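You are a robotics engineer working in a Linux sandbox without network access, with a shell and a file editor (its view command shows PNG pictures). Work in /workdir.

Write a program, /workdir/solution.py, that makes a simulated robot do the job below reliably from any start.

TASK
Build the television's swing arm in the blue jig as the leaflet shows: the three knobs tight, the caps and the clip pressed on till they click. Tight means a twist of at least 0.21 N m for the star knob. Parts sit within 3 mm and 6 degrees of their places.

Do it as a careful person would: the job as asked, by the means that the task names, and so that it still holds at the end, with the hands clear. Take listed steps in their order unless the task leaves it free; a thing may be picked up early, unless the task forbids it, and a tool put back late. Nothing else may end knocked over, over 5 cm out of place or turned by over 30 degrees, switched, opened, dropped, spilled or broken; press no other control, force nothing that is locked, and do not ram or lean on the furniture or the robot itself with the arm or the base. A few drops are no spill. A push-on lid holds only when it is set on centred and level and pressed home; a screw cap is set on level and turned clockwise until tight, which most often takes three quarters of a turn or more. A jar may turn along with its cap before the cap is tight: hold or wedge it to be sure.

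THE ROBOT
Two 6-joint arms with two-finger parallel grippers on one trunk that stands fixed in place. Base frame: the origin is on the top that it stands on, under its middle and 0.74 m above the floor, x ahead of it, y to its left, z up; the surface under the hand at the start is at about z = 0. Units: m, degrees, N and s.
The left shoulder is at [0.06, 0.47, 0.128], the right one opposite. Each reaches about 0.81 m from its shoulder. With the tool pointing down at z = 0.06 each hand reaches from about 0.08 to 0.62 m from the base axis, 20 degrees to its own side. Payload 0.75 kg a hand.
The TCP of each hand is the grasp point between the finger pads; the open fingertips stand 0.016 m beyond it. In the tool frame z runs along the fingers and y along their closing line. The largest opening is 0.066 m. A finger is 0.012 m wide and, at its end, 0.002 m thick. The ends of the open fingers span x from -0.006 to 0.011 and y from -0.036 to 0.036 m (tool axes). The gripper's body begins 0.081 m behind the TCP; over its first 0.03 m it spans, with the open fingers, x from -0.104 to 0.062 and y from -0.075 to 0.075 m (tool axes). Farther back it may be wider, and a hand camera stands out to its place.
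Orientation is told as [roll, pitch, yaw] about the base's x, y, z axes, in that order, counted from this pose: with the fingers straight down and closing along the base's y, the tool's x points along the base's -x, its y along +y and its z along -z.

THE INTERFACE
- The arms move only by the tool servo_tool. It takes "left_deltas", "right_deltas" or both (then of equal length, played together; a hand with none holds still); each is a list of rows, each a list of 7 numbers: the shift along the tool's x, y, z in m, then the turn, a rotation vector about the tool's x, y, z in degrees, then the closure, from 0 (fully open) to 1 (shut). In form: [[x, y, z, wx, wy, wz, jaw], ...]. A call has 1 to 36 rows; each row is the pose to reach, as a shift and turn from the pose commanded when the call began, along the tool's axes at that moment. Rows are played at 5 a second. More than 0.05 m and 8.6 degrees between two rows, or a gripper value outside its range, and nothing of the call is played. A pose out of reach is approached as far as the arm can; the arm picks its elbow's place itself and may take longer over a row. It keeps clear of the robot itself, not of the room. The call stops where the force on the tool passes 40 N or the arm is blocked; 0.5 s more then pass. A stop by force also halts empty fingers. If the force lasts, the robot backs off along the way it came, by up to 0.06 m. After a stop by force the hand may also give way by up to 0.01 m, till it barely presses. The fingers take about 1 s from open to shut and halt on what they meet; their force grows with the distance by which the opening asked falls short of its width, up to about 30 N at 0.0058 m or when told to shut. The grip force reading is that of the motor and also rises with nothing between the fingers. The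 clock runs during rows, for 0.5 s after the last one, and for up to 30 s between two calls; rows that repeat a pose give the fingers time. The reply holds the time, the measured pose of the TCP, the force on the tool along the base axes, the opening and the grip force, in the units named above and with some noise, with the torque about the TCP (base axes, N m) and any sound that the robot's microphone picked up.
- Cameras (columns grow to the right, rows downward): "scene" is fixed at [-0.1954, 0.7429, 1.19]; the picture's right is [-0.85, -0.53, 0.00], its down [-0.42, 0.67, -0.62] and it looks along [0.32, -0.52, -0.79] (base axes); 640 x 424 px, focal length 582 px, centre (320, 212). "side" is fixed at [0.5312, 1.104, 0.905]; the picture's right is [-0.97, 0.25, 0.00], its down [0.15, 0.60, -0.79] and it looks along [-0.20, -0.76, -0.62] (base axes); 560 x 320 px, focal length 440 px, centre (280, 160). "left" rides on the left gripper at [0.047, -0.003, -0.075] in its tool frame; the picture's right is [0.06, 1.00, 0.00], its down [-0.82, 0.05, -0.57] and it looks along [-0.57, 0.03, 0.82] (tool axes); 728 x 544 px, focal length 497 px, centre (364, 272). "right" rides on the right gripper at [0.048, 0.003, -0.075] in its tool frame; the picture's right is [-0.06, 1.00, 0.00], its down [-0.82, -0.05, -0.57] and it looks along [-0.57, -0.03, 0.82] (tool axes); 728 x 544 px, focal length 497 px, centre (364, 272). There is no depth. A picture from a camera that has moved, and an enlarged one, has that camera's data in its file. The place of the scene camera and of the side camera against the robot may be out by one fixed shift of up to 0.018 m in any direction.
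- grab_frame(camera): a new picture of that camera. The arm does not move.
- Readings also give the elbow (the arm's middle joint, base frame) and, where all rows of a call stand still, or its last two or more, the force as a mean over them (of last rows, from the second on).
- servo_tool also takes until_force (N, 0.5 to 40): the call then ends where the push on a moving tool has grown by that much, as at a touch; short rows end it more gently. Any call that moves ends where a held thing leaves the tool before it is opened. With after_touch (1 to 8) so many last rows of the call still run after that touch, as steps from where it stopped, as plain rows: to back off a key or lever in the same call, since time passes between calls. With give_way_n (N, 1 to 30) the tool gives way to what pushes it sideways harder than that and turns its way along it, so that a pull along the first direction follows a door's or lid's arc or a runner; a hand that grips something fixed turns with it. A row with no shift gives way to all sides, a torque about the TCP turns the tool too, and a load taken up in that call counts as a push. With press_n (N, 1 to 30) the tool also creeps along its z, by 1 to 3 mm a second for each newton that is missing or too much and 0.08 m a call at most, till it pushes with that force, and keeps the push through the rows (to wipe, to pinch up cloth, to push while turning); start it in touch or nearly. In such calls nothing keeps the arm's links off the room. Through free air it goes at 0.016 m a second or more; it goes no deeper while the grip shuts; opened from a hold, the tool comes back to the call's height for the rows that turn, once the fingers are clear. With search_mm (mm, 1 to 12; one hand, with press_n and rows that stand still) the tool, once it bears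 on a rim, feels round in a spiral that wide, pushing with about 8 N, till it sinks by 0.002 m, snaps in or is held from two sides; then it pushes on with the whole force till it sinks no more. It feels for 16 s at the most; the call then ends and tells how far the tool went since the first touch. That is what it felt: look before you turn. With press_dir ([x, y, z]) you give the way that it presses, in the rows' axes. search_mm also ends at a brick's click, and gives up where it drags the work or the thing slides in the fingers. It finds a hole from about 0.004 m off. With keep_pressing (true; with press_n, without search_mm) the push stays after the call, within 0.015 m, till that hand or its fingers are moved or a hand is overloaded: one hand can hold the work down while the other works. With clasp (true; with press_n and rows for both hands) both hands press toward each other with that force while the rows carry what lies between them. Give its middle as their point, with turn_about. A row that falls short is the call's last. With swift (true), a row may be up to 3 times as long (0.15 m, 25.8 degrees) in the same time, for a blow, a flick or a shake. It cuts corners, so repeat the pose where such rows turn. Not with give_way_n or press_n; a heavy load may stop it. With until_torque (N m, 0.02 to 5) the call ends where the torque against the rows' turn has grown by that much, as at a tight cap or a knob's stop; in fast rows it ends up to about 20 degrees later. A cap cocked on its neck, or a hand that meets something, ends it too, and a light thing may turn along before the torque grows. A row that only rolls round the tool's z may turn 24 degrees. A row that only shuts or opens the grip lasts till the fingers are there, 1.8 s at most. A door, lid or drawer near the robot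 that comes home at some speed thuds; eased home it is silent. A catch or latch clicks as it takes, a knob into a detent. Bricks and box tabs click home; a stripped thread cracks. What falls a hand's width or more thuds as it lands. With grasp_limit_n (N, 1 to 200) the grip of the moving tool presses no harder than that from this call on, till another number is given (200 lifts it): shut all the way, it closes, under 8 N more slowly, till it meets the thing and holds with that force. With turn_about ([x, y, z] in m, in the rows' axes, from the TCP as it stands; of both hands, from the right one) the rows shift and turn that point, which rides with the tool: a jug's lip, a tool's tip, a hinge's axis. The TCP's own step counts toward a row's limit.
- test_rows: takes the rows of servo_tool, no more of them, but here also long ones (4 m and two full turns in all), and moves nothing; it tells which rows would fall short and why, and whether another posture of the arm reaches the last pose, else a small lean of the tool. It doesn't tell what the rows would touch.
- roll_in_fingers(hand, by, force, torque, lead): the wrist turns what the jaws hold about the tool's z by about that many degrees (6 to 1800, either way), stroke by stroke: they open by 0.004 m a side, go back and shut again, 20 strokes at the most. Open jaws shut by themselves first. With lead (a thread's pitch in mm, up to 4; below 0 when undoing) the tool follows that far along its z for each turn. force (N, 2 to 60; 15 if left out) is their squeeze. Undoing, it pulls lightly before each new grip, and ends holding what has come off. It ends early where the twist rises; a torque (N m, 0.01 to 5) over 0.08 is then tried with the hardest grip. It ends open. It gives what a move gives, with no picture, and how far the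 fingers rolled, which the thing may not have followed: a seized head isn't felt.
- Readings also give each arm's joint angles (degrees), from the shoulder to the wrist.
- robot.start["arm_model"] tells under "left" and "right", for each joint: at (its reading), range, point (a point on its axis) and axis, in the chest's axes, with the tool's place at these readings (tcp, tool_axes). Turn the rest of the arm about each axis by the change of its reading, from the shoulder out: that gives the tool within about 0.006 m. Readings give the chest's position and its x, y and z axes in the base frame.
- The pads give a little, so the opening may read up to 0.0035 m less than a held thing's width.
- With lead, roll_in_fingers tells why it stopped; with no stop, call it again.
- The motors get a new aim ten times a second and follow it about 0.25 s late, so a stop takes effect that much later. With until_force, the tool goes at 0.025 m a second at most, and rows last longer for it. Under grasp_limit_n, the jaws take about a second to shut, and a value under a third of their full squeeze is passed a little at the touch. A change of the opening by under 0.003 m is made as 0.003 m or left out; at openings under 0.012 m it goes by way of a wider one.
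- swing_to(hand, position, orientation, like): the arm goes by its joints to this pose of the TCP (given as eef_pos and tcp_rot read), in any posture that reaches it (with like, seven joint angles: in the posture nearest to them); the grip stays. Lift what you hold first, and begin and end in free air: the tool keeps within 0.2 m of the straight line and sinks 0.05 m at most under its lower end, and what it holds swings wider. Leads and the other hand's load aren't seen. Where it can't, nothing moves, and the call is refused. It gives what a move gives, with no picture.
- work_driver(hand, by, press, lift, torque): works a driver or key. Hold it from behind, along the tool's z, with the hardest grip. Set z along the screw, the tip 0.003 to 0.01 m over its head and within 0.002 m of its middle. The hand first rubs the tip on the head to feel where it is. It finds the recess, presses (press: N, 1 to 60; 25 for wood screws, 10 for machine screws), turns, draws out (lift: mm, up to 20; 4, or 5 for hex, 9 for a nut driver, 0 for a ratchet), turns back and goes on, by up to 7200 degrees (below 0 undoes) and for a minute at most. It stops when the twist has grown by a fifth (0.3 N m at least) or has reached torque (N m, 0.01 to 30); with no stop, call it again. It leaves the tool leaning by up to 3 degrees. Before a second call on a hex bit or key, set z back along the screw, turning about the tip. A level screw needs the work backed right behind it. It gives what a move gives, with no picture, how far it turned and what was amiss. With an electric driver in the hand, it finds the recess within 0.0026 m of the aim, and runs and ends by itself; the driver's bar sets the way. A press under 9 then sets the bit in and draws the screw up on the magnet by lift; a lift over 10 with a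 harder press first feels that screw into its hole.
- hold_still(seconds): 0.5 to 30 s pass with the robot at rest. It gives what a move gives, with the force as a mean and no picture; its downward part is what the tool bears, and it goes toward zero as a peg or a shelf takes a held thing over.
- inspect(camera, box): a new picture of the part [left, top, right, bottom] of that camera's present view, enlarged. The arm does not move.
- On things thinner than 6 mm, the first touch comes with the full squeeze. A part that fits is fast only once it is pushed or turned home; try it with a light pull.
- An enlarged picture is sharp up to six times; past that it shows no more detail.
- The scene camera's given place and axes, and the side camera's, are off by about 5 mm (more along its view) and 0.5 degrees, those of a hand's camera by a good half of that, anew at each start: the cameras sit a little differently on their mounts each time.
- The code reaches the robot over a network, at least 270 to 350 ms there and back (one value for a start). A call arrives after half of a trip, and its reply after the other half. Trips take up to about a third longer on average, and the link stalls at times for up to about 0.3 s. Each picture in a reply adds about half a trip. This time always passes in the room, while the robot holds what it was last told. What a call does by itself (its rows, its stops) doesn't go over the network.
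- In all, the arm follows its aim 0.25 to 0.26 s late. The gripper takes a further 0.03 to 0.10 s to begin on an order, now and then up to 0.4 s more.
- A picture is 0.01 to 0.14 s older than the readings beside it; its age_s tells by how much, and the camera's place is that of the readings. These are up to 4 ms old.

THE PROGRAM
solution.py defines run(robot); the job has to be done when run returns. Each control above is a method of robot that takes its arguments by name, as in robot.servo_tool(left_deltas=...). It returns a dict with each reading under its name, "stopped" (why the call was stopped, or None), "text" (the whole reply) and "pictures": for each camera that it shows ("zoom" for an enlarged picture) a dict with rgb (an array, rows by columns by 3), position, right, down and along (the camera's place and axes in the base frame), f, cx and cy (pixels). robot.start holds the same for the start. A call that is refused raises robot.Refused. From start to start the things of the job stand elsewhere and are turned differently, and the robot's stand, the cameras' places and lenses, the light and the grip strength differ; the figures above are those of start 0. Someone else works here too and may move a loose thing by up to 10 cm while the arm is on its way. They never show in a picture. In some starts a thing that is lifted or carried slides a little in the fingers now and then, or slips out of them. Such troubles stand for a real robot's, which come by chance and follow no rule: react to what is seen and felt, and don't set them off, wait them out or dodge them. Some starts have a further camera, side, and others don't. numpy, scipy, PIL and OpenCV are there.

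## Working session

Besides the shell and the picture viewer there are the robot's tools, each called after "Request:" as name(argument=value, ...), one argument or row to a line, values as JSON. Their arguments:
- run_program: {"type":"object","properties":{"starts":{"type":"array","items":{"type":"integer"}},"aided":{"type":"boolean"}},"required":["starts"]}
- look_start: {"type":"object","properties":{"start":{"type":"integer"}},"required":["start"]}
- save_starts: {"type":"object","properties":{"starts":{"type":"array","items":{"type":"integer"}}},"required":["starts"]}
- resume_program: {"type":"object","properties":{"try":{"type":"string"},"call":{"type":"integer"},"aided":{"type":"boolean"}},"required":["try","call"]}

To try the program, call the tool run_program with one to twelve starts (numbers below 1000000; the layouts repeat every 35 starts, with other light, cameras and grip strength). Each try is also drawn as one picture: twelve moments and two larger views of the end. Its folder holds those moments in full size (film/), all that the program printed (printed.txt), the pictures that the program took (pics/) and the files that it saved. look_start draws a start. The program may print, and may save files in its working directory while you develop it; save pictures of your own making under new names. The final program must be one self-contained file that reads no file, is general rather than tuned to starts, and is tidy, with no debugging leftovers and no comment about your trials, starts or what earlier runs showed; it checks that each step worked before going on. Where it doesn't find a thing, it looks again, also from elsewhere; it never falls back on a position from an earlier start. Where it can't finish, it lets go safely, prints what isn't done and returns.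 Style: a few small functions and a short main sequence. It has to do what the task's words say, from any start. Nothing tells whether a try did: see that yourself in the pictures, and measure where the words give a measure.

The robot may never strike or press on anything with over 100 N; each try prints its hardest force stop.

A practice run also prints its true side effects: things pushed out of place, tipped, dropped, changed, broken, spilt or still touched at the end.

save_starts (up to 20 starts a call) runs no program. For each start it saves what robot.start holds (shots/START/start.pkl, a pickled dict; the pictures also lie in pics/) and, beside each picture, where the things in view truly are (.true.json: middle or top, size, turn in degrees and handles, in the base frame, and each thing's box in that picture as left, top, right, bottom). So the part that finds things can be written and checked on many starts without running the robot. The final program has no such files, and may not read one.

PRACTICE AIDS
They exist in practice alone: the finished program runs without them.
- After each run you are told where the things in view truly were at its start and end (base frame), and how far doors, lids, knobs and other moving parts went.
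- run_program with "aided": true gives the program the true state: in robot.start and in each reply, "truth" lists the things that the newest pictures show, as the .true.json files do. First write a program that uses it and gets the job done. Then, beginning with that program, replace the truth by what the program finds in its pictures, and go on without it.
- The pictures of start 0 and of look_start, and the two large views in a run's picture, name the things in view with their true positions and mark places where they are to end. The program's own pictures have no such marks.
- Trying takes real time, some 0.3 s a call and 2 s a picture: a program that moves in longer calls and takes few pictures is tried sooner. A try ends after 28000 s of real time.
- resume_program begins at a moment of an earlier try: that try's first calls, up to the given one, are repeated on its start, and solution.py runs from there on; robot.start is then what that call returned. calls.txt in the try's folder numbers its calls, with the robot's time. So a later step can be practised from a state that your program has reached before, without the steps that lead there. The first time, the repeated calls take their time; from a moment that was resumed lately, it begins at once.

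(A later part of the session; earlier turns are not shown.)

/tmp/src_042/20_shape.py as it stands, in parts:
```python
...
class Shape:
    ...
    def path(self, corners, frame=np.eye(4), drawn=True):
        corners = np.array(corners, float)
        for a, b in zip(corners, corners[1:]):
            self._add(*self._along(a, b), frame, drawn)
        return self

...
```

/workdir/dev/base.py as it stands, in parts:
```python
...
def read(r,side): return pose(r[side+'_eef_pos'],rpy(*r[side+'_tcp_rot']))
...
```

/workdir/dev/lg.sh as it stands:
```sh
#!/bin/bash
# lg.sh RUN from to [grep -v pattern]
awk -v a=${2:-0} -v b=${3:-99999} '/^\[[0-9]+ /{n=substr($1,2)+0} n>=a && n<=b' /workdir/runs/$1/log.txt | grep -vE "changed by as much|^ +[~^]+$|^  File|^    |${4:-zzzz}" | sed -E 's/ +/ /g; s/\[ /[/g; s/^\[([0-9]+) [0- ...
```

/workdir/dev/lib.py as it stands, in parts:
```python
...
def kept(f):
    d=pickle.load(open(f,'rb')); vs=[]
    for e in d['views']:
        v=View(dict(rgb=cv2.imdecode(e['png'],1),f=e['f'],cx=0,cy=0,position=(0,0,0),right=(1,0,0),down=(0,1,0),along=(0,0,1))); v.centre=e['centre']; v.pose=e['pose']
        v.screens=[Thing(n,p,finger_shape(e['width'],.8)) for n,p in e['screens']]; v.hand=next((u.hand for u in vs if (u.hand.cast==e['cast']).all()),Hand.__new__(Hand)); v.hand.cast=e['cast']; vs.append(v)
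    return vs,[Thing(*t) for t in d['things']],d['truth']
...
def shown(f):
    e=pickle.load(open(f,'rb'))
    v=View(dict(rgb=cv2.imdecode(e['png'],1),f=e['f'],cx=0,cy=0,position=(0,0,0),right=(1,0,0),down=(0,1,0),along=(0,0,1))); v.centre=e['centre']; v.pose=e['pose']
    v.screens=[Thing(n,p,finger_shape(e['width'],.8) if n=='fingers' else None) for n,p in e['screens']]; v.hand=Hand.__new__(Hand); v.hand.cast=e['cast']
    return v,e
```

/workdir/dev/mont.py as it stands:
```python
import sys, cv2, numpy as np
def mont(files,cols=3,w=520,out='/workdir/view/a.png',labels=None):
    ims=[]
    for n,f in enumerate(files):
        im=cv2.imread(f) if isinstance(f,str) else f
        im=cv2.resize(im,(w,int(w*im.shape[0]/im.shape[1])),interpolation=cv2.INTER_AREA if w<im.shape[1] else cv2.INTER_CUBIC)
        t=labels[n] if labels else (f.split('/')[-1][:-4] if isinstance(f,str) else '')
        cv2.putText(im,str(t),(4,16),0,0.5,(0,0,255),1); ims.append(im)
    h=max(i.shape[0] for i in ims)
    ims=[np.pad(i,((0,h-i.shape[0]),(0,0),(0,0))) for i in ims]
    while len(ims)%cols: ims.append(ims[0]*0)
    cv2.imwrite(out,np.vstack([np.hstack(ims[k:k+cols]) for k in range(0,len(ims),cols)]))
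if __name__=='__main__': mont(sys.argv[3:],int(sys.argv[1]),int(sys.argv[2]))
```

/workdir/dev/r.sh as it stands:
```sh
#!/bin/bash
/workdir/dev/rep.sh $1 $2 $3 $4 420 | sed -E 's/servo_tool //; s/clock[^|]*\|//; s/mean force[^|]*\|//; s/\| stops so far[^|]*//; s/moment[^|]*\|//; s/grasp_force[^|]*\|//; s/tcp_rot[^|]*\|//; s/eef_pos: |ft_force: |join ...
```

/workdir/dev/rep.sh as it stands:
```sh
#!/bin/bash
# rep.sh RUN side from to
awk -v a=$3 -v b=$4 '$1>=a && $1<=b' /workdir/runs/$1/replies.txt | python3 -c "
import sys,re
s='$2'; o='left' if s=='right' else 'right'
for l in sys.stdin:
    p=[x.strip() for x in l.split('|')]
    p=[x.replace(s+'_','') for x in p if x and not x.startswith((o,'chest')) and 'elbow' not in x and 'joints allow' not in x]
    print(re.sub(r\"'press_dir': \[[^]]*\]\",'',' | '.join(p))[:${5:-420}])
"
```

View /workdir/view/a.png

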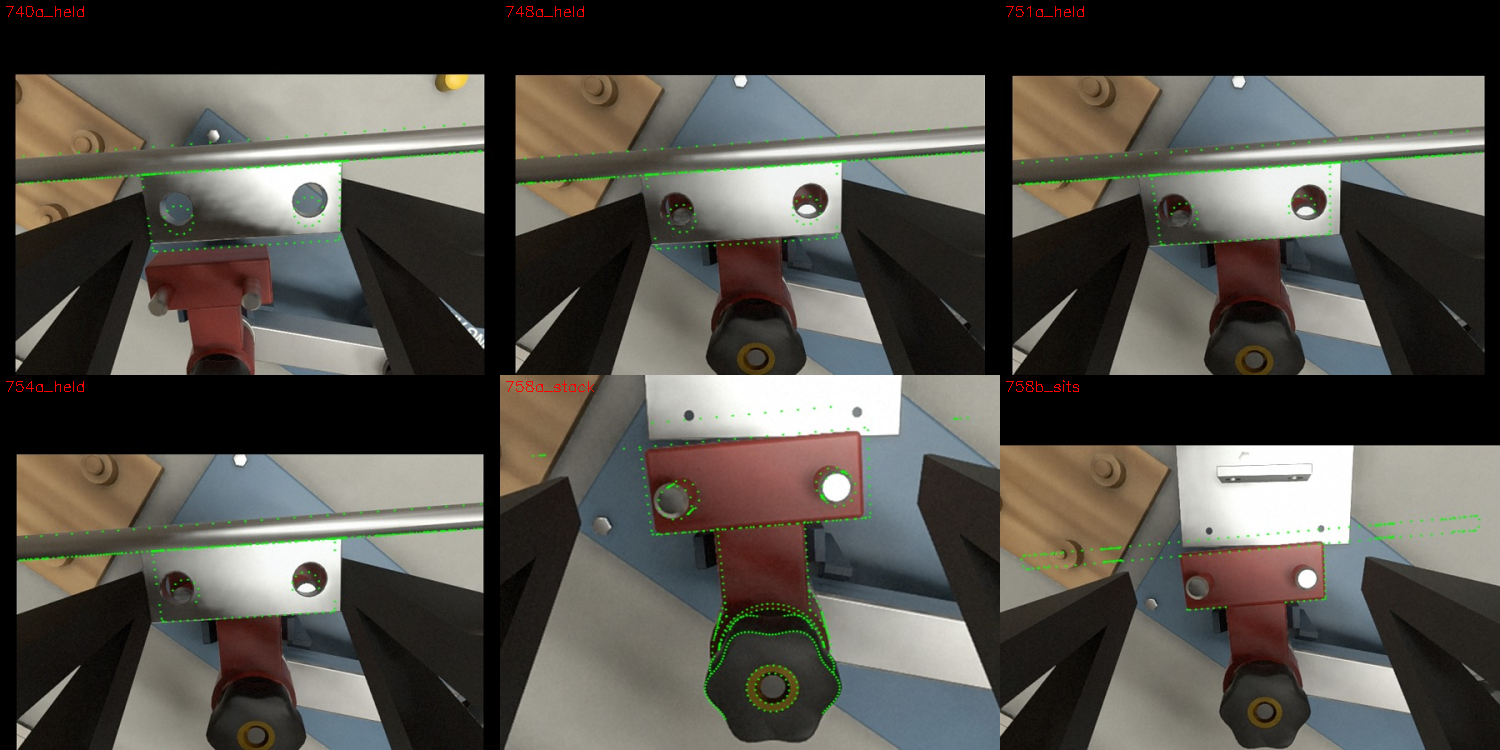

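```bash
cd /workdir && dev/lg.sh 042_start112 303 345 | cut -c1-170 | grep -vE 'eased|pressed|twist'; echo; dev/lg.sh 042_start112 632 730 | cut -c1-170 | grep -vE 'eased|pressed|twist|washers|vantage' | head -50
```

```text
305 a_take 0.9489 0.9486 [-1.1 -0.7 -2.4 -0. -0.1 -3. ]
307 stage [1. -1.6 5.3 -0.1 0.2 -0. ]
309 width 0.0308 [-0.3 -2.6 -2.3 -0.5 0.2 -0.2]
310 tool 24.1527 9.5144 0.0009
310 vantage [(0, 33, 1.53)]
313 a_held 0.7581 [-0.2 0. 0.5 0.4 0.2 -0.3]
313 TRUE nylon washer [0.229, 0.08, 0.133] 123.0 tilt 1 [0.131, 0.136] 
313 tool 24.3821 9.7005 0.0013
313 b_work 0.6472 [-0.6 0.3 -0.2 0.5 -0.2 0.1]
316 stage [0.5 1.3 16.7 1.3 -0.8 0.2]
317 again [0.2 1. 16.7 1.3 -0.4 -0.3]
321 slipped [-1.1 1.9 11.4 -1.3 0.6 -0.3]
332 nylon washer []

632 a_held 0.667 [-0.8 0. 0.4 1.5 -6.5 2. ]
632 TRUE swivel head [0.283, -0.038, 0.134] -146.0 tilt 1 [0.114, 0.154] 
632 DOWN swivel head [-0.9 0.6 14. 0.6 0.6 -4.7]
634 down search [0.3 1.9 8. 1. 1.2 -9.5]
635 a_held 0.3932 [-2.1 0.1 -0.8 0.3 -11.5 3.1]
635 TRUE swivel head [0.283, -0.029, 0.132] -165.0 tilt 12 [0.104, 0.161] 
635 DOWN swivel head [-1.3 1.1 9.4 -7.3 9. -12.6]
637 down [-0.7 0.4 8.3 -7.8 9. -12.4]
638 a_held 0.5047 [0.2 0.1 -0.1 0.8 2.5 4.7]
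638 TRUE swivel head [0.283, -0.03, 0.131] -164.0 tilt 10 [0.104, 0.158] 
638 DOWN swivel head [-0.7 0.7 8.3 -6.3 6.9 -17.1]
642 a_stack 0.2472 [-3.1 2.3 -0.1 0. -0.1 2.3]
642 b_sits 0.318 [-1.8 1.5 6.3 3.4 2.6 1.3] [0.32, 0.31, 0.25]
642 TRUE swivel head [0.282, -0.033, 0.13] -164.0 tilt 7 [0.105, 0.154] ERR [-4.4 9.5 11.6]
644 a_stack 0.3745 [-2.6 2. -0.1 -0.2 -0.2 -1.4]
644 b_sits 0.4512 [0.6 1.8 9.8 5.4 5.3 -6.2] [0.35, 0.45, 0.29]
644 TRUE swivel head [0.282, -0.033, 0.13] -164.0 tilt 7 [0.105, 0.154] ERR [-4.4 9.5 11.6]
646 a_stack 0.3735 [-2.2 3.5 -0.1 -0.3 -0.2 -1.2]
646 b_sits 0.5066 [-0. 0.4 10.1 5.3 5. -3.8] [0.47, 0.51, 0.48]
646 TRUE swivel head [0.282, -0.033, 0.13] -164.0 tilt 7 [0.105, 0.154] ERR [-4.4 9.5 11.6]
649 stage [0. -0.1 5. 0.2 0.1 -0.2]
651 width 0.031 [-0.3 0.6 2.8 -0.1 -0.2 -0.2]
653 down [0. 0.4 4.2 4.8 5.2 -3.5]
654 a_held 0.3283 [-2.3 0. -4.5 -0.2 -3.7 0.3]
654 TRUE swivel head [0.282, -0.031, 0.13] -167.0 tilt 8 [0.104, 0.156] 
654 DOWN swivel head [-0.2 -0.2 8.8 2.5 8. -3.6]
656 down search [-0.2 -0.8 6.3 2.1 7. -4.5]
657 a_held 0.3483 [-0.5 0. -1.1 -0.6 -4.4 -1.8]
657 TRUE swivel head [0.283, -0.031, 0.129] -168.0 tilt 10 [0.103, 0.156] 
657 DOWN swivel head [-0.3 -0.8 7.4 -0.5 10.5 -2.4]
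661 a_stack 0.316 [-3. 1.6 -0. -0. -0.1 -2.7]
661 b_sits 0.2623 [0.6 0. -0.7 -2.5 1.5 -2.5] [0.26, 0.27, 0.28]
661 TRUE swivel head [0.276, -0.024, 0.131] -176.0 tilt 19 [0.097, 0.164] ERR [-10.4 18.5 12.6]
663 a_stack 0.3189 [-1.6 0.6 -0. -0.2 -0.2 -1. ]
663 b_sits 0.2426 [0. -0.1 1.1 -6.6 0.9 4. ] [0.24, 0.22, 0.22]
663 TRUE swivel head [0.276, -0.024, 0.131] -176.0 tilt 19 [0.097, 0.164] ERR [-10.4 18.5 12.6]
665 a_stack 0.3734 [-3.2 2. -0. -0.1 -0.2 -3. ]
665 b_sits 0.3062 [-0.1 -0. 1.6 -5.9 3.1 5.7] [0.31, 0.23, 0.21]
665 TRUE swivel head [0.276, -0.024, 0.131] -176.0 tilt 19 [0.097, 0.164] ERR [-10.4 18.5 12.6]
665 TROUBLE the swivel head has got lost
674 swivel head []
725 board [([0.249, -0.283, 0.01], 0.81)]
725 rack [([0.417, 0.456, 0.01], 0.82)]
725 swivel head []
725 clip [([0.429, 0.108, 0.007], 0.82)]
725 cap [([0.405, 0.024, 0.005], 0.95), ([0.165, -0.054, 0.006], 0.94)]
725 knob [([0.389, -0.069, 0.006], 0.88)]
725 plate [([0.425, 0.207, 0.009], 0.76)]
725 swivel head []
```

```bash
cd /workdir && dev/lg.sh 042_start112 332 440 | cut -c1-150 | grep -E 'nylon|sits|stack|SAVED|DOWN|board|washers' | head -40; dev/r.sh 042_start112 right 313 323 | cut -c1-200;  dev/r.sh 042_start112 left 313 323 | cut -c1-200; dev/lg.sh 042_start112 600 632 | cut -c1-150 | grep -E 'step|work|stage|wigg|TRUE|DOWN'; ls runs/042_start112/dbg | grep -E '^3[0-9][0-9].*jpg' | tr '\n' ' '
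```

```text
332 nylon washer []
384 board [([0.252, -0.276, 0.009], 0.82)]
384 washers [0.85 0. 0. 0.86 0.01 0.8 ]
384 washers [0.47 0. 0.52 0. 0. 0.72]
384 nylon washer []
387 a_stack 0.5583 [-0.3 -1.2 -0.1 0.2 -0.5 0.2]
387 b_sits 0.6975 [-0.4 -0.9 1.7 1. -0.9 0.1] [0.7, 0.41, 0.27]
387 TRUE nylon washer [0.256, 0.073, 0.106] 157.0 tilt 70 [0.086, 0.126] ERR [2.1 3.5 41.5]
387 SAVED 6 built
407 DOWN bush [0.7 1.1 1.3 3. -0.5 0. ]
411 a_stack 0.5906 [-0.9 -1. -0.4 0.4 -0.2 -0.3]
411 b_sits 0.9012 [0.1 0.8 -2.8 -0. 0. 0.1] [0.9, 0.89, 0.4]
411 SAVED 7 built
434 DOWN short arm [0.4 0. -1.7 -1. -0.3 -0.3]
438 a_stack 0.6394 [0. 1.2 -0.3 -0.9 -0.4 -0.8]
438 b_sits 0.8074 [0.2 -0.3 -1.3 -1.8 -0.6 -0.4] [0.81, 0.8, 0.78]
438 SAVED 8 built
313 grab_frame {'camera': 'right'} taken
314 {6}  [0.262 0.0586 0.1287] |  [7.7 21.3 1.7] |  0.0308 |  [68.7 42.6 0.0 43.8 1.0 88.1 -6.6]
315 {7}  [0.2609 0.0578 0.1291] |  [10.1 24.1 3.6] |  0.0288 |  [68.9 39.8 0.0 49.0 0.8 83.4 -7.0]
316 {6}  [0.261 0.0597 0.1239] |  [7.2 14.8 13.2] |  0.0288 |  [69.0 38.9 0.0 51.7 0.6 80.2 -7.0]
317 {4}  [0.2607 0.0594 0.124] |  [-6.2 -15.0 3.8] |  0.0288 |  [69.0 39.0 0.0 51.4 0.8 80.6 -6.4]
318 {5}  [0.2612 0.06 0.1201] |  [-4.8 -16.5 11.1] |  0.029 |  [69.0 39.7 0.0 51.0 0.7 80.9 -6.4]
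319 {4}  [0.2606 0.0599 0.1146] |  [-1.7 -5.3 19.5] |  0.0284 |  [69.0 40.3 0.0 50.9 0.8 81.0 -6.4]
320 {3}  [0.2605 0.0598 0.1123] |  [-0.6 1.4 25.7] |  0.0284 |  [69.0 40.6 0.0 50.7 0.8 81.2 -6.4]
321 {30}  [0.2601 0.0602 0.0886] |  [3.2 9.9 18.6] |  0.0236 |  [69.0 43.2 0.0 50.4 0.9 81.1 -6.3]
322 {1}  [0.2594 0.0578 0.0718] |  [1.0 2.8 3.2] |   0.0405 |  [69.0 44.8 0.0 50.5 0.8 81.3 -6.3]
323 {5}  [0.2576 0.0537 0.0894] |  [-10.0 -23.7 -4.6] |  0.0405 |  [69.0 45.9 0.0 45.1 0.8 88.2 -6.3]
313 grab_frame {'camera': 'right'} taken
314 {'right6}  [0.2979 0.4464 0.2638] |  [2.0 -1.3 -6.6] |  0.0383 |  [5.7 -25.2 0.0 107.9 -0.1 92.9 8.0]
315 {'right7}  [0.2979 0.4464 0.2638] |  [3.1 -0.8 -6.1] |  0.0383 |  [5.7 -25.2 0.0 107.9 -0.1 92.9 8.0]
316 {'right6}  [0.2979 0.4464 0.2638] |  [2.3 -1.6 -6.3] |  0.0383 |  [5.7 -25.2 0.0 107.9 -0.1 92.9 8.0]
317 {'right4}  [0.2979 0.4464 0.2638] |  [2.3 -0.3 -6.2] |  0.0383 |  [5.7 -25.2 0.0 107.9 -0.1 92.9 8.0]
318 {'right5}  [0.2979 0.4464 0.2638] |  [2.3 -1.4 -6.2] |  0.0383 |  [5.7 -25.2 0.0 107.9 -0.1 92.9 8.0]
319 {'right4}  [0.2979 0.4464 0.2638] |  [2.2 -0.4 -5.8] |  0.0383 |  [5.7 -25.2 0.0 107.9 -0.1 92.9 8.0]
320 {'right3}  [0.2979 0.4464 0.2638] |  [3.5 -1.5 -6.9] |  0.0383 |  [5.7 -25.2 0.0 107.9 -0.1 92.9 8.0]
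321 {'right30}  [0.2979 0.4464 0.2638] |  [1.6 -1.7 -7.2] |  0.0383 |  [5.7 -25.2 0.0 107.9 -0.1 92.9 8.0]
322 {'right1}  [0.2979 0.4464 0.2638] |  [2.2 -1.0 -6.0] |   0.0383 |  [5.7 -25.2 0.0 107.9 -0.1 92.9 8.0]
323 {'right5}  [0.2979 0.4464 0.2638] |  [1.7 -1.5 -7.4] |  0.0383 |  [5.7 -25.2 0.0 107.9 -0.1 92.9 8.0]
601 TRUE flanged bush [0.301, -0.027, 0.109] -32.0 tilt 2 [0.097, 0.121] 
601 DOWN bush [-0.5 -0.5 0. -0.7 0.1 -0. ]
605 TRUE flanged bush [0.301, -0.026, 0.109] -32.0 tilt 3 [0.097, 0.121] ERR [-1.1 3.3 1.6]
605 step swivel head left -0.39 final [0.524 0.419 -0.002] 14.8164 [0.302 -0.029 0.099] 15.0 [-60.207 40.027 50.87 -13.895 82.84 78.749]
611 stage [0.9 -0.5 2.9 -0.4 0.2 0.2]
617 TRUE swivel head [0.262, -0.019, 0.181] -143.0 tilt 8 [0.156, 0.206] 
617 b_work 0.6691 [-1.3 2.6 0.4 -0.8 -0.5 -1.2]
620 stage [1.9 0.8 3.2 0. 0.3 -0.2]
623 wiggled [-1.8 0.8 1.3 0. -0.5 0.1]
626 TRUE swivel head [0.281, -0.04, 0.136] -143.0 tilt 7 [0.112, 0.16] 
626 DOWN swivel head [-1.1 1.3 19.1 5.8 -5.8 -1.5]
629 TRUE swivel head [0.282, -0.039, 0.131] -144.0 tilt 5 [0.108, 0.154] 
629 DOWN swivel head [-1.1 1.4 14. 4.7 -4.1 -2.3]
632 TRUE swivel head [0.283, -0.038, 0.134] -146.0 tilt 1 [0.114, 0.154] 
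632 DOWN swivel head [-0.9 0.6 14. 0.6 0.6 -4.7]
302a_stack.jpg 302b_sits.jpg 305a_take.jpg 313a_held.jpg 313b_work.jpg 387a_stack.jpg 387b_sits.jpg 389a_take.jpg 396a_held.jpg 396b_work.jpg 
```

```bash
cd /workdir && d=runs/042_start112/dbg; python3 dev/mont.py 3 450 $d/313a_held.jpg $d/387a_stack.jpg $d/387b_sits.jpg $d/396b_work.jpg $d/411b_sits.jpg $d/626a_held.jpg; dev/lg.sh 042_start105 840 905 | cut -c1-170 | grep -vE 'eased|twist|washers|vantage'
```

```text
841 a_held 0.6237 [-0.4 0.1 0.9 -0.2 -0.3 0.3]
841 tool 18.6635 4.9023 0.0009
841 b_work 0.6586 [-0.6 -0.9 0. 0. 0. 0. ]
844 stage [0.7 0.3 9.2 0.1 0. -0.1]
846 wiggled [-0.3 -0.8 -9.6 -0.9 0.3 0.2]
846 down [-0.3 -0.8 3.4 -0.9 0.3 0.2]
847 a_held 0.6259 [-0.1 -0. 0.3 -0.1 0.2 0.1]
847 DOWN clip [-0.3 -0.4 2.8 -1.1 0.3 0.1]
851 a_stack 0.599 [-0.5 -0.1 -0. -0.5 0.2 0.2]
851 b_sits 0.6992 [-0.2 -0.4 1.2 0.3 -0.8 -0.4] [0.7, 0.7, 0.34]
854 stage [-0.5 0.2 3.6 0.3 -0.2 0.3]
858 pressed [320.872 41.206 86.566] [5.1 10.1 26.8] [2.0, 5.24, 19.94]
859 snaps 0 10.0 [1.4 5.7 6.3 12.7 -3. 4.3]
863 stage [-0.8 -0.1 2.4 -0.2 0.2 0.2]
865 SOUND heard: snap
865 pressed [320.267 37.914 83.028] [-1.2 -0.1 30.8] [1.17, 3.22, 23.93]
866 snaps 1 10.0 [0.8 2.5 2.6 12.3 -2.6 3.9]
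867 SOUND heard: pop
870 STOPPED  the force on the tool passed its limit at 40 N (the readings are from after the stop)
870 snaps 1 10.0 [0. 0.3 62. -3. 4.8 -0.2]
873 STOPPED  the force on the tool passed its limit at 40 N (the readings are from after the stop)
873 snaps 1 10.0 [1. -0.4 61.9 -4.2 5.8 -0.4]
877 stage [-0.5 0.6 -0.2 -0.3 0.3 -0. ]
878 pressed [323.807 39.114 97.293] [0.1 2.4 35.9] [3.3, 9.51, 23.53]
879 snaps 1 10.0 [3.9 4.2 17.2 14.4 -5.9 -36.1]
882 STOPPED  the force on the tool passed its limit at 40 N (the readings are from after the stop)
882 snaps 1 10.0 [0.4 0.7 61.4 -2.7 4.8 -0.1]
885 STOPPED  the force on the tool passed its limit at 40 N (the readings are from after the stop)
885 snaps 1 10.0 [3.9 0.4 58.8 -4.1 5.4 -0.5]
889 stage [0.1 1.5 5.4 0.1 -0.1 0.2]
891 width 0.0236 [0.2 0.8 -2.1 0.4 -0.4 0.1]
892 slipped [-0.2 -0.4 1.2 0.3 -0.8 -0.4]
896 a_stack 0.4218 [0.2 -0.1 -0.5 -0.3 0.2 0.4]
896 b_sits 0.2404 [-0.9 -2.2 6.2 2.6 -3.4 -0. ] [0.21, 0.24, 0.27]
898 a_stack 0.4215 [0.1 -0.4 -0.3 -0.2 0.2 0.4]
898 b_sits 0.2701 [0.3 -1.7 7.7 3. -8.6 0.6] [0.25, 0.27, 0.23]
900 a_stack 0.3882 [-1.6 -0.4 -0.1 0.3 0.1 -0.9]
900 b_sits 0.3501 [-2.2 -0.6 -2.8 5.2 3.9 1.2] [0.35, 0.27, 0.26]
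900 TROUBLE the clip has got lost
```

View /workdir/view/a.png

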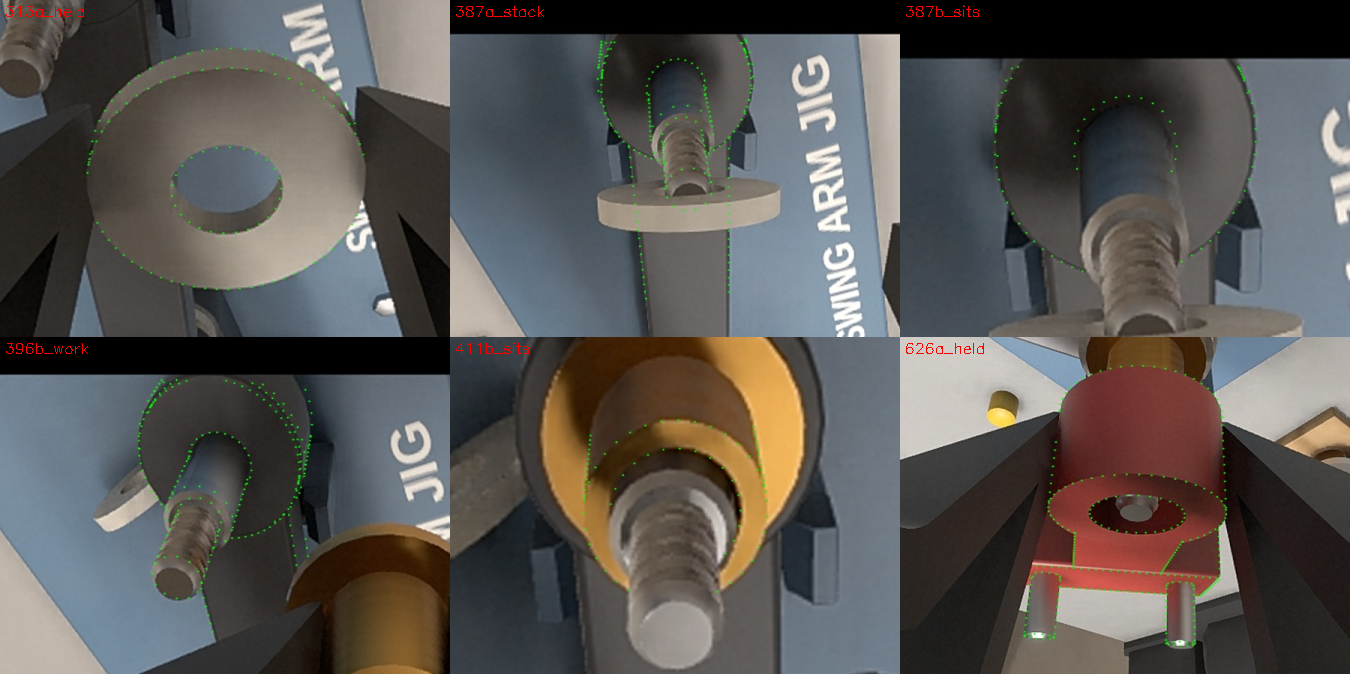

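```bash
cd /workdir && cat > /tmp/p5.py <<'E'
import glob,re,collections,numpy as np
R=collections.defaultdict(list); S=collections.defaultdict(list)
for f in sorted(glob.glob('/workdir/runs/0[34][123]_*/log.txt')):
    if not re.search('/(031|033|041|042)_',f): continue
    name=None; work=False; L=open(f).read().split('\n')
    for i,l in enumerate(L):
        m=re.search(r'step (.*?) (left|right)',l)
        if m: name,side=m.groups()
        if '_work' in l: work=True
        if work and ' stage ' in l:
            v=[float(x) for x in re.search(r'stage \[(.*)\]',l)[1].split()]; work=False
            nxt=next((x for x in L[i:] if 'DOWN' in x or 'TROUBLE' in x or 'slipped' in x),'')
            R[name].append((v[2],round(np.hypot(v[0],v[1]),1),f[14:-8],l.split()[0],re.sub(r'\s+',' ',nxt.split('] ',1)[1])[:60]))
        if ' snaps ' in l: S[name].append((l.split('snaps ')[1].split('[')[0],[float(x) for x in l.split('[')[2][:-1].split()][:3],side))
for n,r in R.items():
    r.sort(reverse=True); z=[x[0] for x in r]; print(n,len(r),np.percentile(z,[5,50,90,97]).round(1))
    for x in r[:7 if 'washer' in n else 2]: print('    ',*x)
for n,r in S.items():
    for ok in '01':
        a=np.array([x[1] for x in r if x[0][0]==ok]); print(n,ok,len(a),np.percentile(a,[0,10,50,90],axis=0).round(1).T.tolist() if len(a) else '')
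E
python3 /tmp/p5.py; dev/r.sh 042_start105 left 852 874 | cut -c1-150
```

```text
nylon washer 147 [ 3.1  5.6  9.9 11.9]
     22.7 22.9 031_start24 [456 DOWN nylon washer [ 31.7 -10.8 9.4 -0.6 -0.8 -2.4]
     18.9 2.4 042_start116 [319 DOWN nylon washer [ 1.5 -3.5 33.3 -4.8 1.7 -1. ]
     16.7 1.4 042_start112 [316 slipped [-1.1 1.9 11.4 -1.3 0.6 -0.3]
     13.7 0.9 033_start66 [274 DOWN nylon washer [-0.2 -0.4 1.9 -1.4 0. 0.3]
     12.3 1.0 041_start71 [468 DOWN nylon washer [-0.6 -1. 2.1 -1.1 0.3 0. ]
     11.2 1.2 041_start71 [300 DOWN nylon washer [-1.3 -1.3 2.6 -1.5 0.7 0.4]
     11.1 1.4 042_start121 [458 DOWN nylon washer [ 0.6 -0. 1.5 -0.9 0.5 0.2]
bush 147 [ 1.9  5.4  9.8 11.2]
     17.2 16.7 033_start38 [90 TROUBLE the bush is held up above its post
     16.0 14.8 041_start79 [594 TROUBLE the bush is held up above its post
long arm 53 [ 3.6  5.   6.5 10.1]
     13.5 0.8 033_start38 [144 DOWN long arm [ 1.2 0.8 -0.4 0.2 -0.4 0. ]
     11.3 0.7 041_start97 [131 DOWN long arm [-2.2 -0.3 3.8 1.6 0.2 -0.1]
steel washer 153 [3.2 5.7 8.6 9.7]
     12.8 0.3 031_start33 [601 DOWN steel washer [-0.3 0.2 18.3 3.5 0.6 -2.1]
     10.8 2.0 031_start0 [182 DOWN steel washer [ 0. -0.5 8.5 -2.6 -1.3 1.2]
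     10.7 1.3 042_start133 [457 DOWN steel washer [ 0. -1.3 8.8 -5.6 -0.6 -0.3]
     10.5 0.5 033_start42 [453 DOWN steel washer [-2. 3.1 19.9 0.9 -0.3 0.1]
     9.8 1.6 041_start90 [411 DOWN steel washer [ 0.7 -1.4 6.1 -0.5 0.7 0.1]
     9.6 0.4 033_start52 [682 DOWN steel washer [-4.5 -2.3 7.4 -1.1 1.2 0.2]
     9.5 0.2 041_start89 [392 DOWN steel washer [-0.2 0.6 0.1 -0.1 0.2 0.1]
knob 145 [2.6 5.8 8.1 9.1]
     10.4 1.3 031_start0 [716 DOWN knob [ 0.4 -0.3 7.8 -0.8 0.8 1.1]
     9.8 1.2 041_start92 [188 DOWN knob [-0.2 0.5 7. -0.3 -0.4 -0.8]
short arm 52 [2.4 4.8 6.5 9.1]
     10.8 0.2 041_start97 [377 DOWN short arm [ 0.6 -0.4 -2.8 -0.7 -0.4 -0.5]
     10.4 1.3 042_start120 [343 DOWN short arm [ 1.8 -1. -2.4 -0.3 -0.9 -0.6]
swivel head 51 [ 2.2  5.9 11.4 13.9]
     21.5 16.3 041_start83 [590 TROUBLE the swivel head is held up above its post
     15.4 1.2 042_start125 [533 DOWN swivel head [ 0. -2.1 3.6 -1.5 1. -0.1]
plate 55 [1.4 4.9 7.6 9.6]
     11.3 1.4 041_start79 [810 DOWN plate [ 0.1 -1.4 17.5 -0.3 0.9 0.7]
     10.8 1.0 041_start89 [721 DOWN plate [ 1. 0.9 2.4 0.9 -0.1 0.7]
cap 96 [1.7 5.4 8.2 8.9]
     10.1 1.0 031_start28 [674 DOWN cap [-0.2 0.2 4. -0.2 -0.3 0. ]
     9.6 0.9 033_start42 [817 DOWN cap [ 1.5 -3. 12.5 -0.7 2.1 1.2]
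clip 44 [4.1 6.6 8.8 9.8]
     10.2 1.0 031_start16 [821 DOWN clip [0.1 1.6 2.3 1.1 0.5 0. ]
     10.0 1.2 033_start42 [886 DOWN clip [ 0.3 1.5 1.9 1. 0.8 -0.2]
cap 0 5 [[-0.4, -0.2, 0.3, 1.5], [-0.8, -0.2, 1.3, 1.7], [12.2, 12.7, 13.7, 14.9]]
cap 1 84 [[-1.6, -0.9, 0.6, 1.9], [-2.2, -1.0, 0.2, 1.4], [10.1, 11.6, 12.9, 14.3]]
clip 0 1 [[1.4, 1.4, 1.4, 1.4], [5.7, 5.7, 5.7, 5.7], [6.3, 6.3, 6.3, 6.3]]
clip 1 49 [[-2.5, -1.1, 0.2, 1.5], [-1.5, -1.1, 0.0, 1.8], [2.6, 11.1, 11.7, 15.0]]
852 {'right11}  [0.297 0.4488 0.263] |  [2.5 -2.0 -5.3] |  0.0392 |  [3.9 -22.1 0.0 105.6 1.4 97.2 4.0]
853 {'right7}  [0.297 0.4488 0.263] |  [2.5 -1.7 -5.3] |  0.0392 |  [3.9 -22.1 0.0 105.6 1.4 97.2 4.0]
854 {'right6}  [0.297 0.4488 0.263] |  [2.7 -1.4 -5.3] |  0.0392 |  [3.9 -22.1 0.0 105.6 1.4 97.2 4.0]
855 {'right2}  [0.297 0.4488 0.263] |  [1.5 -1.2 -5.0] |  0.0392 |  [3.9 -22.1 0.0 105.6 1.4 97.2 4.0]
856 {'right1}  [0.297 0.4488 0.263] |  [3.5 -1.0 -5.4] |  0.0392 |  [3.9 -22.1 0.0 105.6 1.4 97.2 4.0]
857 {'right2}  [0.297 0.4488 0.263] |  [2.5 -2.1 -5.0] |  0.0392 |  [3.9 -22.1 0.0 105.6 1.4 97.2 4.0]
858 {'right15 'press_n': 21 }  [0.297 0.4488 0.263] |  [3.2 -0.9 -5.3] |   0.0392 |  [3.9 -22.1 0.0 105.6 1.4 97.2 4.0]
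859 {'right1 'until_force': 0.5}  [0.297 0.4485 0.2631] |  [1.1 -1.3 -0.3] |  0.0392 |  [3.9 -22.1 0.0 105.6 1.5 97.2 3.9] | stopped in row 1 (right h
860 {'right6}  [0.297 0.4485 0.2631] |  [0.3 0.1 0.5] |  0.0392 |  [3.9 -22.1 0.0 105.6 1.5 97.2 3.9]
861 {'right3}  [0.297 0.4485 0.2631] |  [1.2 -1.6 0.8] |  0.0392 |  [3.9 -22.1 0.0 105.6 1.5 97.2 3.9]
862 {'right7}  [0.297 0.4485 0.2631] |  [0.7 -1.3 0.3] |  0.0392 |  [3.9 -22.1 0.0 105.6 1.5 97.2 3.9]
863 {'right4}  [0.297 0.4485 0.2631] |  [1.6 -2.0 1.2] |  0.0392 |  [3.9 -22.1 0.0 105.6 1.5 97.2 3.9]
864 {'right1}  [0.297 0.4485 0.2631] |  [0.2 -1.1 0.8] |  0.0392 |  [3.9 -22.1 0.0 105.6 1.5 97.2 3.9]
865 {'right15 'press_n': 27 }  [0.297 0.4485 0.2631] |  [0.1 -1.0 0.2] |   0.0392 |  [3.9 -22.1 0.0 105.6 1.5 97.2 3.9] | heard: snap
866 {'right1 'until_force': 0.5}  [0.297 0.4485 0.2631] |  [1.2 -0.4 0.6] |  0.0392 |  [3.9 -22.1 0.0 105.6 1.5 97.2 3.9] | stopped in row 1 (right ha
867 {'right6}  [0.297 0.4485 0.2631] |  [0.9 -1.1 -0.4] |  0.0392 |  [3.9 -22.1 0.0 105.6 1.5 97.2 3.9] | heard: pop
868 {'right21}  [0.297 0.4485 0.2631] |  [0.8 -1.4 0.0] |  0.0392 |  [3.9 -22.1 0.0 105.6 1.6 97.2 3.9]
869 {'right1}  [0.297 0.4485 0.2631] |  [0.4 -0.9 0.2] |  0.0392 |  [3.9 -22.1 0.0 105.6 1.6 97.2 3.9]
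870 {'right6}  [0.297 0.4485 0.2631] |  [0.9 -1.0 0.3] |  0.0392 |  [3.9 -22.1 0.0 105.6 1.6 97.2 3.9] | stopped in row 6 (right hand): the force on t
871 {'right6}  [0.297 0.4485 0.2631] |  [1.3 -1.1 -0.2] |  0.0392 |  [3.9 -22.1 0.0 105.6 1.6 97.2 3.9] 
872 {'right5}  [0.297 0.4485 0.2631] |  [0.7 -0.7 0.2] |  0.0392 |  [3.9 -22.1 0.0 105.6 1.6 97.2 3.9] 
873 {'right7}  [0.297 0.4485 0.2631] |  [0.7 -0.6 1.4] |  0.0392 |  [3.9 -22.1 0.0 105.6 1.6 97.2 3.9] | stopped in row 5 (right hand): the force on t
874 {'right6}  [0.297 0.4485 0.2631] |  [-0.3 -1.3 0.5] |  0.0392 |  [3.9 -22.1 0.0 105.6 1.6 97.2 3.9] 
```

```bash
cd /workdir && d=runs/042_start105/dbg; cat > /tmp/p6.py <<'E'
import sys; sys.path.insert(0,'/workdir/dev')
from lib import *
for k,n in enumerate(['851b_sits','896b_sits']):
    v,e=shown(f'/workdir/runs/042_start105/dbg/{n}.pkl'); cv2.imwrite(f'/tmp/i{k}.png',v.rgb[...,::-1])
vs,ts,truth=kept(sorted(glob.glob('/workdir/runs/042_start105/views/*.pkl'),key=os.path.getmtime)[-1]); print([t for t in truth if 'clip' in t['name']])
cv2.imwrite('/tmp/i2.png',vs[-1].rgb[...,::-1])
os.system('python3 /workdir/dev/mont.py 3 450 /tmp/i0.png /tmp/i1.png /tmp/i2.png')
E
python3 /tmp/p6.py; dev/r.sh 042_start105 right 853 870 | cut -c1-130; echo; dev/lg.sh 042_start119 515 538 | cut -c1-170 | grep -vE 'eased|twist|washers|vantage'; dev/r.sh 042_start119 right 518 538 | cut -c1-220
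```

```text
[]
853 {7}  [0.3236 0.0348 0.1129] |  [12.6 26.3 2.9] |  0.0168 |  [62.1 40.7 0.0 50.5 0.8 80.6 -20.0]
854 {6}  [0.3238 0.0358 0.1019] |  [6.3 14.4 5.8] |  0.0168 |  [62.2 40.6 0.0 52.8 0.7 77.9 -20.5]
855 {2}  [0.3235 0.0357 0.1013] |  [1.4 5.1 4.3] |  0.0168 |  [62.2 40.6 0.0 52.9 0.7 77.8 -20.6]
856 {1}  [0.3235 0.0349 0.102] |  [-11.3 -18.7 -2.9] |  0.0168 |  [62.2 40.7 0.0 52.6 0.7 78.3 -20.6]
857 {2}  [0.3236 0.0347 0.0986] |  [-8.8 -13.5 -1.8] |  0.0168 |  [62.2 41.0 0.0 52.6 0.7 78.3 -20.6]
858 {15 'press_n': 21 }  [0.3249 0.0404 0.0867] |  [5.1 10.1 26.8] |   0.0172 |  [62.2 40.1 0.0 56.8 1.0 72.0 -20.6]
859 {1 'until_force': 0.5}  [0.325 0.0405 0.0864] |  [-5.4 -11.8 -2.2] |  0.0172 |  [62.2 40.2 0.0 56.8 1.0 72.0 -20.6] | stopped 
860 {6}  [0.3255 0.0402 0.1279] |  [-1.2 -2.4 -8.3] |  0.0172 |  [62.2 39.3 0.0 50.5 0.9 78.9 -20.3]
861 {3}  [0.3241 0.0351 0.1392] |  [-11.8 -23.4 -7.2] |  0.0172 |  [62.2 40.2 0.0 46.5 0.5 84.3 -19.8]
862 {7}  [0.3245 0.0368 0.1138] |  [1.7 4.8 7.2] |  0.0172 |  [62.2 40.9 0.0 50.0 0.7 80.4 -19.8]
863 {4}  [0.3235 0.0354 0.1008] |  [2.0 5.3 6.0] |  0.0172 |  [62.2 41.1 0.0 52.0 0.7 78.8 -20.3]
864 {1}  [0.3239 0.0353 0.0989] |  [3.5 6.5 6.5] |  0.0172 |  [62.2 41.2 0.0 52.3 0.7 78.4 -20.4]
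865 {15 'press_n': 27 }  [0.3243 0.0371 0.0832] |  [-1.2 -0.1 30.8] |   0.0172 |  [62.1 40.0 0.0 57.7 1.1 71.9 -20.5] | heard: sna
866 {1 'until_force': 0.5}  [0.3245 0.0374 0.0827] |  [-4.6 -8.6 -3.2] |  0.0172 |  [62.1 40.0 0.0 57.8 1.1 71.7 -20.5] | stopped 
867 {6}  [0.3246 0.0374 0.122] |  [-0.9 -1.2 -7.6] |  0.0172 |  [62.1 38.9 0.0 52.3 1.1 78.0 -20.1] | heard: pop
868 {21}  [0.3364 -0.1742 0.2091] |  [12.6 16.2 9.1] |  0.0172 |  [47.5 16.2 0.0 72.7 -1.1 101.6 5.4]
869 {1}  [0.3358 -0.1748 0.2091] |  [10.5 13.8 15.8] |  0.0172 |  [47.5 15.3 0.0 73.9 -1.1 100.3 5.4]
870 {6}  [0.3368 -0.1744 0.2078] |  [-4.3 -3.1 -1.3] |  0.0172 |  [47.4 13.8 0.0 76.0 -1.1 97.2 5.6] | stopped in row 6 (right han

515 pressed [352.84 68.758 108.213] [0.4 -4.2 9.7] [1.29, -3.23, 7.02]
516 down [0.5 0.1 0.7 1.1 0.3 -0.1]
517 a_held 0.5709 [0.3 -0. -0.7 1. -1.7 0. ]
517 TRUE nylon washer [0.354, 0.07, 0.095] 61.0 tilt 0 [0.093, 0.097] 
517 DOWN nylon washer [0.7 0.5 1.3 0.2 2.1 -0.1]
521 a_stack 0.6091 [1.4 -0.1 0.2 -0.2 0. -0.2]
521 b_sits 0.7246 [0.5 0.7 2.6 -2.6 1.7 -0.2] [0.72, 0.71, 0.37]
521 TRUE nylon washer [0.354, 0.07, 0.095] 61.0 tilt 0 [0.093, 0.097] ERR [1.7 -1.4 1. ]
521 SAVED 11 built
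521 step bush right -0.96 final [0.104 -0.285 -0.002] 24.951 [0.352 0.071 0.096] 25.0 [58.026 39.78 54.471 10.66 64.67 -24.774]
526 a_take 0.8799 0.8718 [-1.7 -1.4 1.5 0.1 -0.2 3. ]
528 stage [-0.6 -0.1 5.4 0.2 0. 0.1]
530 width 0.0246 [-2. -0.6 -0.8 0.2 -0.1 0.6]
531 TROUBLE the bush has got lost
534 STOPPED  the arm was blocked (upper arm on something outside)
534 TROUBLE the right arm is held up
537 STOPPED  the arm was blocked (upper arm on something outside)
537 TROUBLE the right arm is held up
518 {'left1}  [0.2974 -0.4465 0.2606] |  [4.7 1.0 4.8] |   0.0396 |  [4.3 -21.6 0.0 105.6 1.7 97.3 4.3] 
519 {'left5}  [0.2974 -0.4465 0.2606] |  [3.8 -1.0 5.0] |  0.0396 |  [4.3 -21.6 0.0 105.6 1.7 97.3 4.3] 
520 {'left6}  [0.2974 -0.4465 0.2606] |  [3.4 0.6 4.8] |  0.0396 |  [4.3 -21.6 0.0 105.6 1.7 97.3 4.3] 
521 grab_frame {'camera': 'left'} taken
522 {'left21}  [0.2974 -0.4465 0.2605] |  [3.8 0.6 3.8] |  0.0396 |  [4.3 -21.6 0.0 105.7 1.7 97.3 4.3] 
523 {'left1}  [0.2974 -0.4465 0.2605] |  [4.4 -0.9 4.2] |  0.0396 |  [4.3 -21.6 0.0 105.7 1.7 97.3 4.3] 
524 {21}  [0.2038 -0.3109 0.135] |  [1.7 -0.6 6.6] |  0.0656 |  [33.6 -17.2 0.0 128.4 15.5 81.1 -90.4] 
525 {11}  [0.1252 -0.2914 0.0594] |  [0.7 1.3 6.9] |  0.0656 |  [48.0 -11.1 0.0 141.7 22.7 67.2 -136.9] 
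526 grab_frame {'camera': 'right'} taken
527 {7}  [0.1083 -0.2875 0.0421] |  [2.3 0.6 5.1] |  0.0336 |  [52.3 -9.8 0.0 144.7 24.5 61.9 -137.9] 
528 {6}  [0.1063 -0.2882 0.0285] |  [1.1 1.3 6.5] |  0.0336 |  [52.7 -7.5 0.0 146.1 25.5 58.4 -140.1] 
529 {5}  [0.1033 -0.2905 0.0233] |  [0.4 -1.2 5.0] |  0.0336 |  [53.1 -6.1 0.0 146.3 25.6 58.1 -140.2] 
530 {1}  [0.1033 -0.2908 0.0228] |  [1.6 2.4 4.2] |   0.0246 |  [53.0 -6.0 0.0 146.3 25.6 58.1 -140.4] 
531 {1}  [0.1032 -0.2912 0.0226] |  [-0.4 -2.5 -1.4] |   0.0406 |  [53.0 -6.0 0.0 146.3 25.4 58.1 -140.3] 
532 {12}  [0.2308 -0.3232 0.2078] |  [0.8 2.6 -7.6] |  0.0656 |  [40.1 -23.7 0.0 117.4 0.7 88.6 -124.9] 
533 grab_frame {'camera': 'right'} taken
534 {21}  [0.1631 -0.2811 0.2065] |  [4.1 1.4 1.6] |  0.0656 |  [61.1 -25.9 0.0 119.3 0.3 88.5 -50.3] | the right upper arm leant on something up to 44 N | hardest press 
535 {14}  [0.2281 -0.3252 0.2097] |  [-6.5 -4.1 -5.5] |  0.0656 |  [40.4 -24.8 0.0 117.8 0.4 88.7 -125.3] | the right upper arm leant on something up to 14 N | hardest pr
536 grab_frame {'camera': 'right'} taken
537 {21}  [0.1795 -0.2906 0.206] |  [13.8 -1.0 5.0] |  0.0656 |  [55.8 -26.5 0.0 119.7 0.5 87.8 -66.8] | the right upper arm leant on something up to 47 N | hardest press
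538 {11}  [0.228 -0.3243 0.2099] |  [-5.0 -2.1 -4.0] |  0.0656 |  [40.5 -25.1 0.0 118.0 0.5 88.2 -124.5] | the right upper arm leant on something up to 39 N | hardest pre
```

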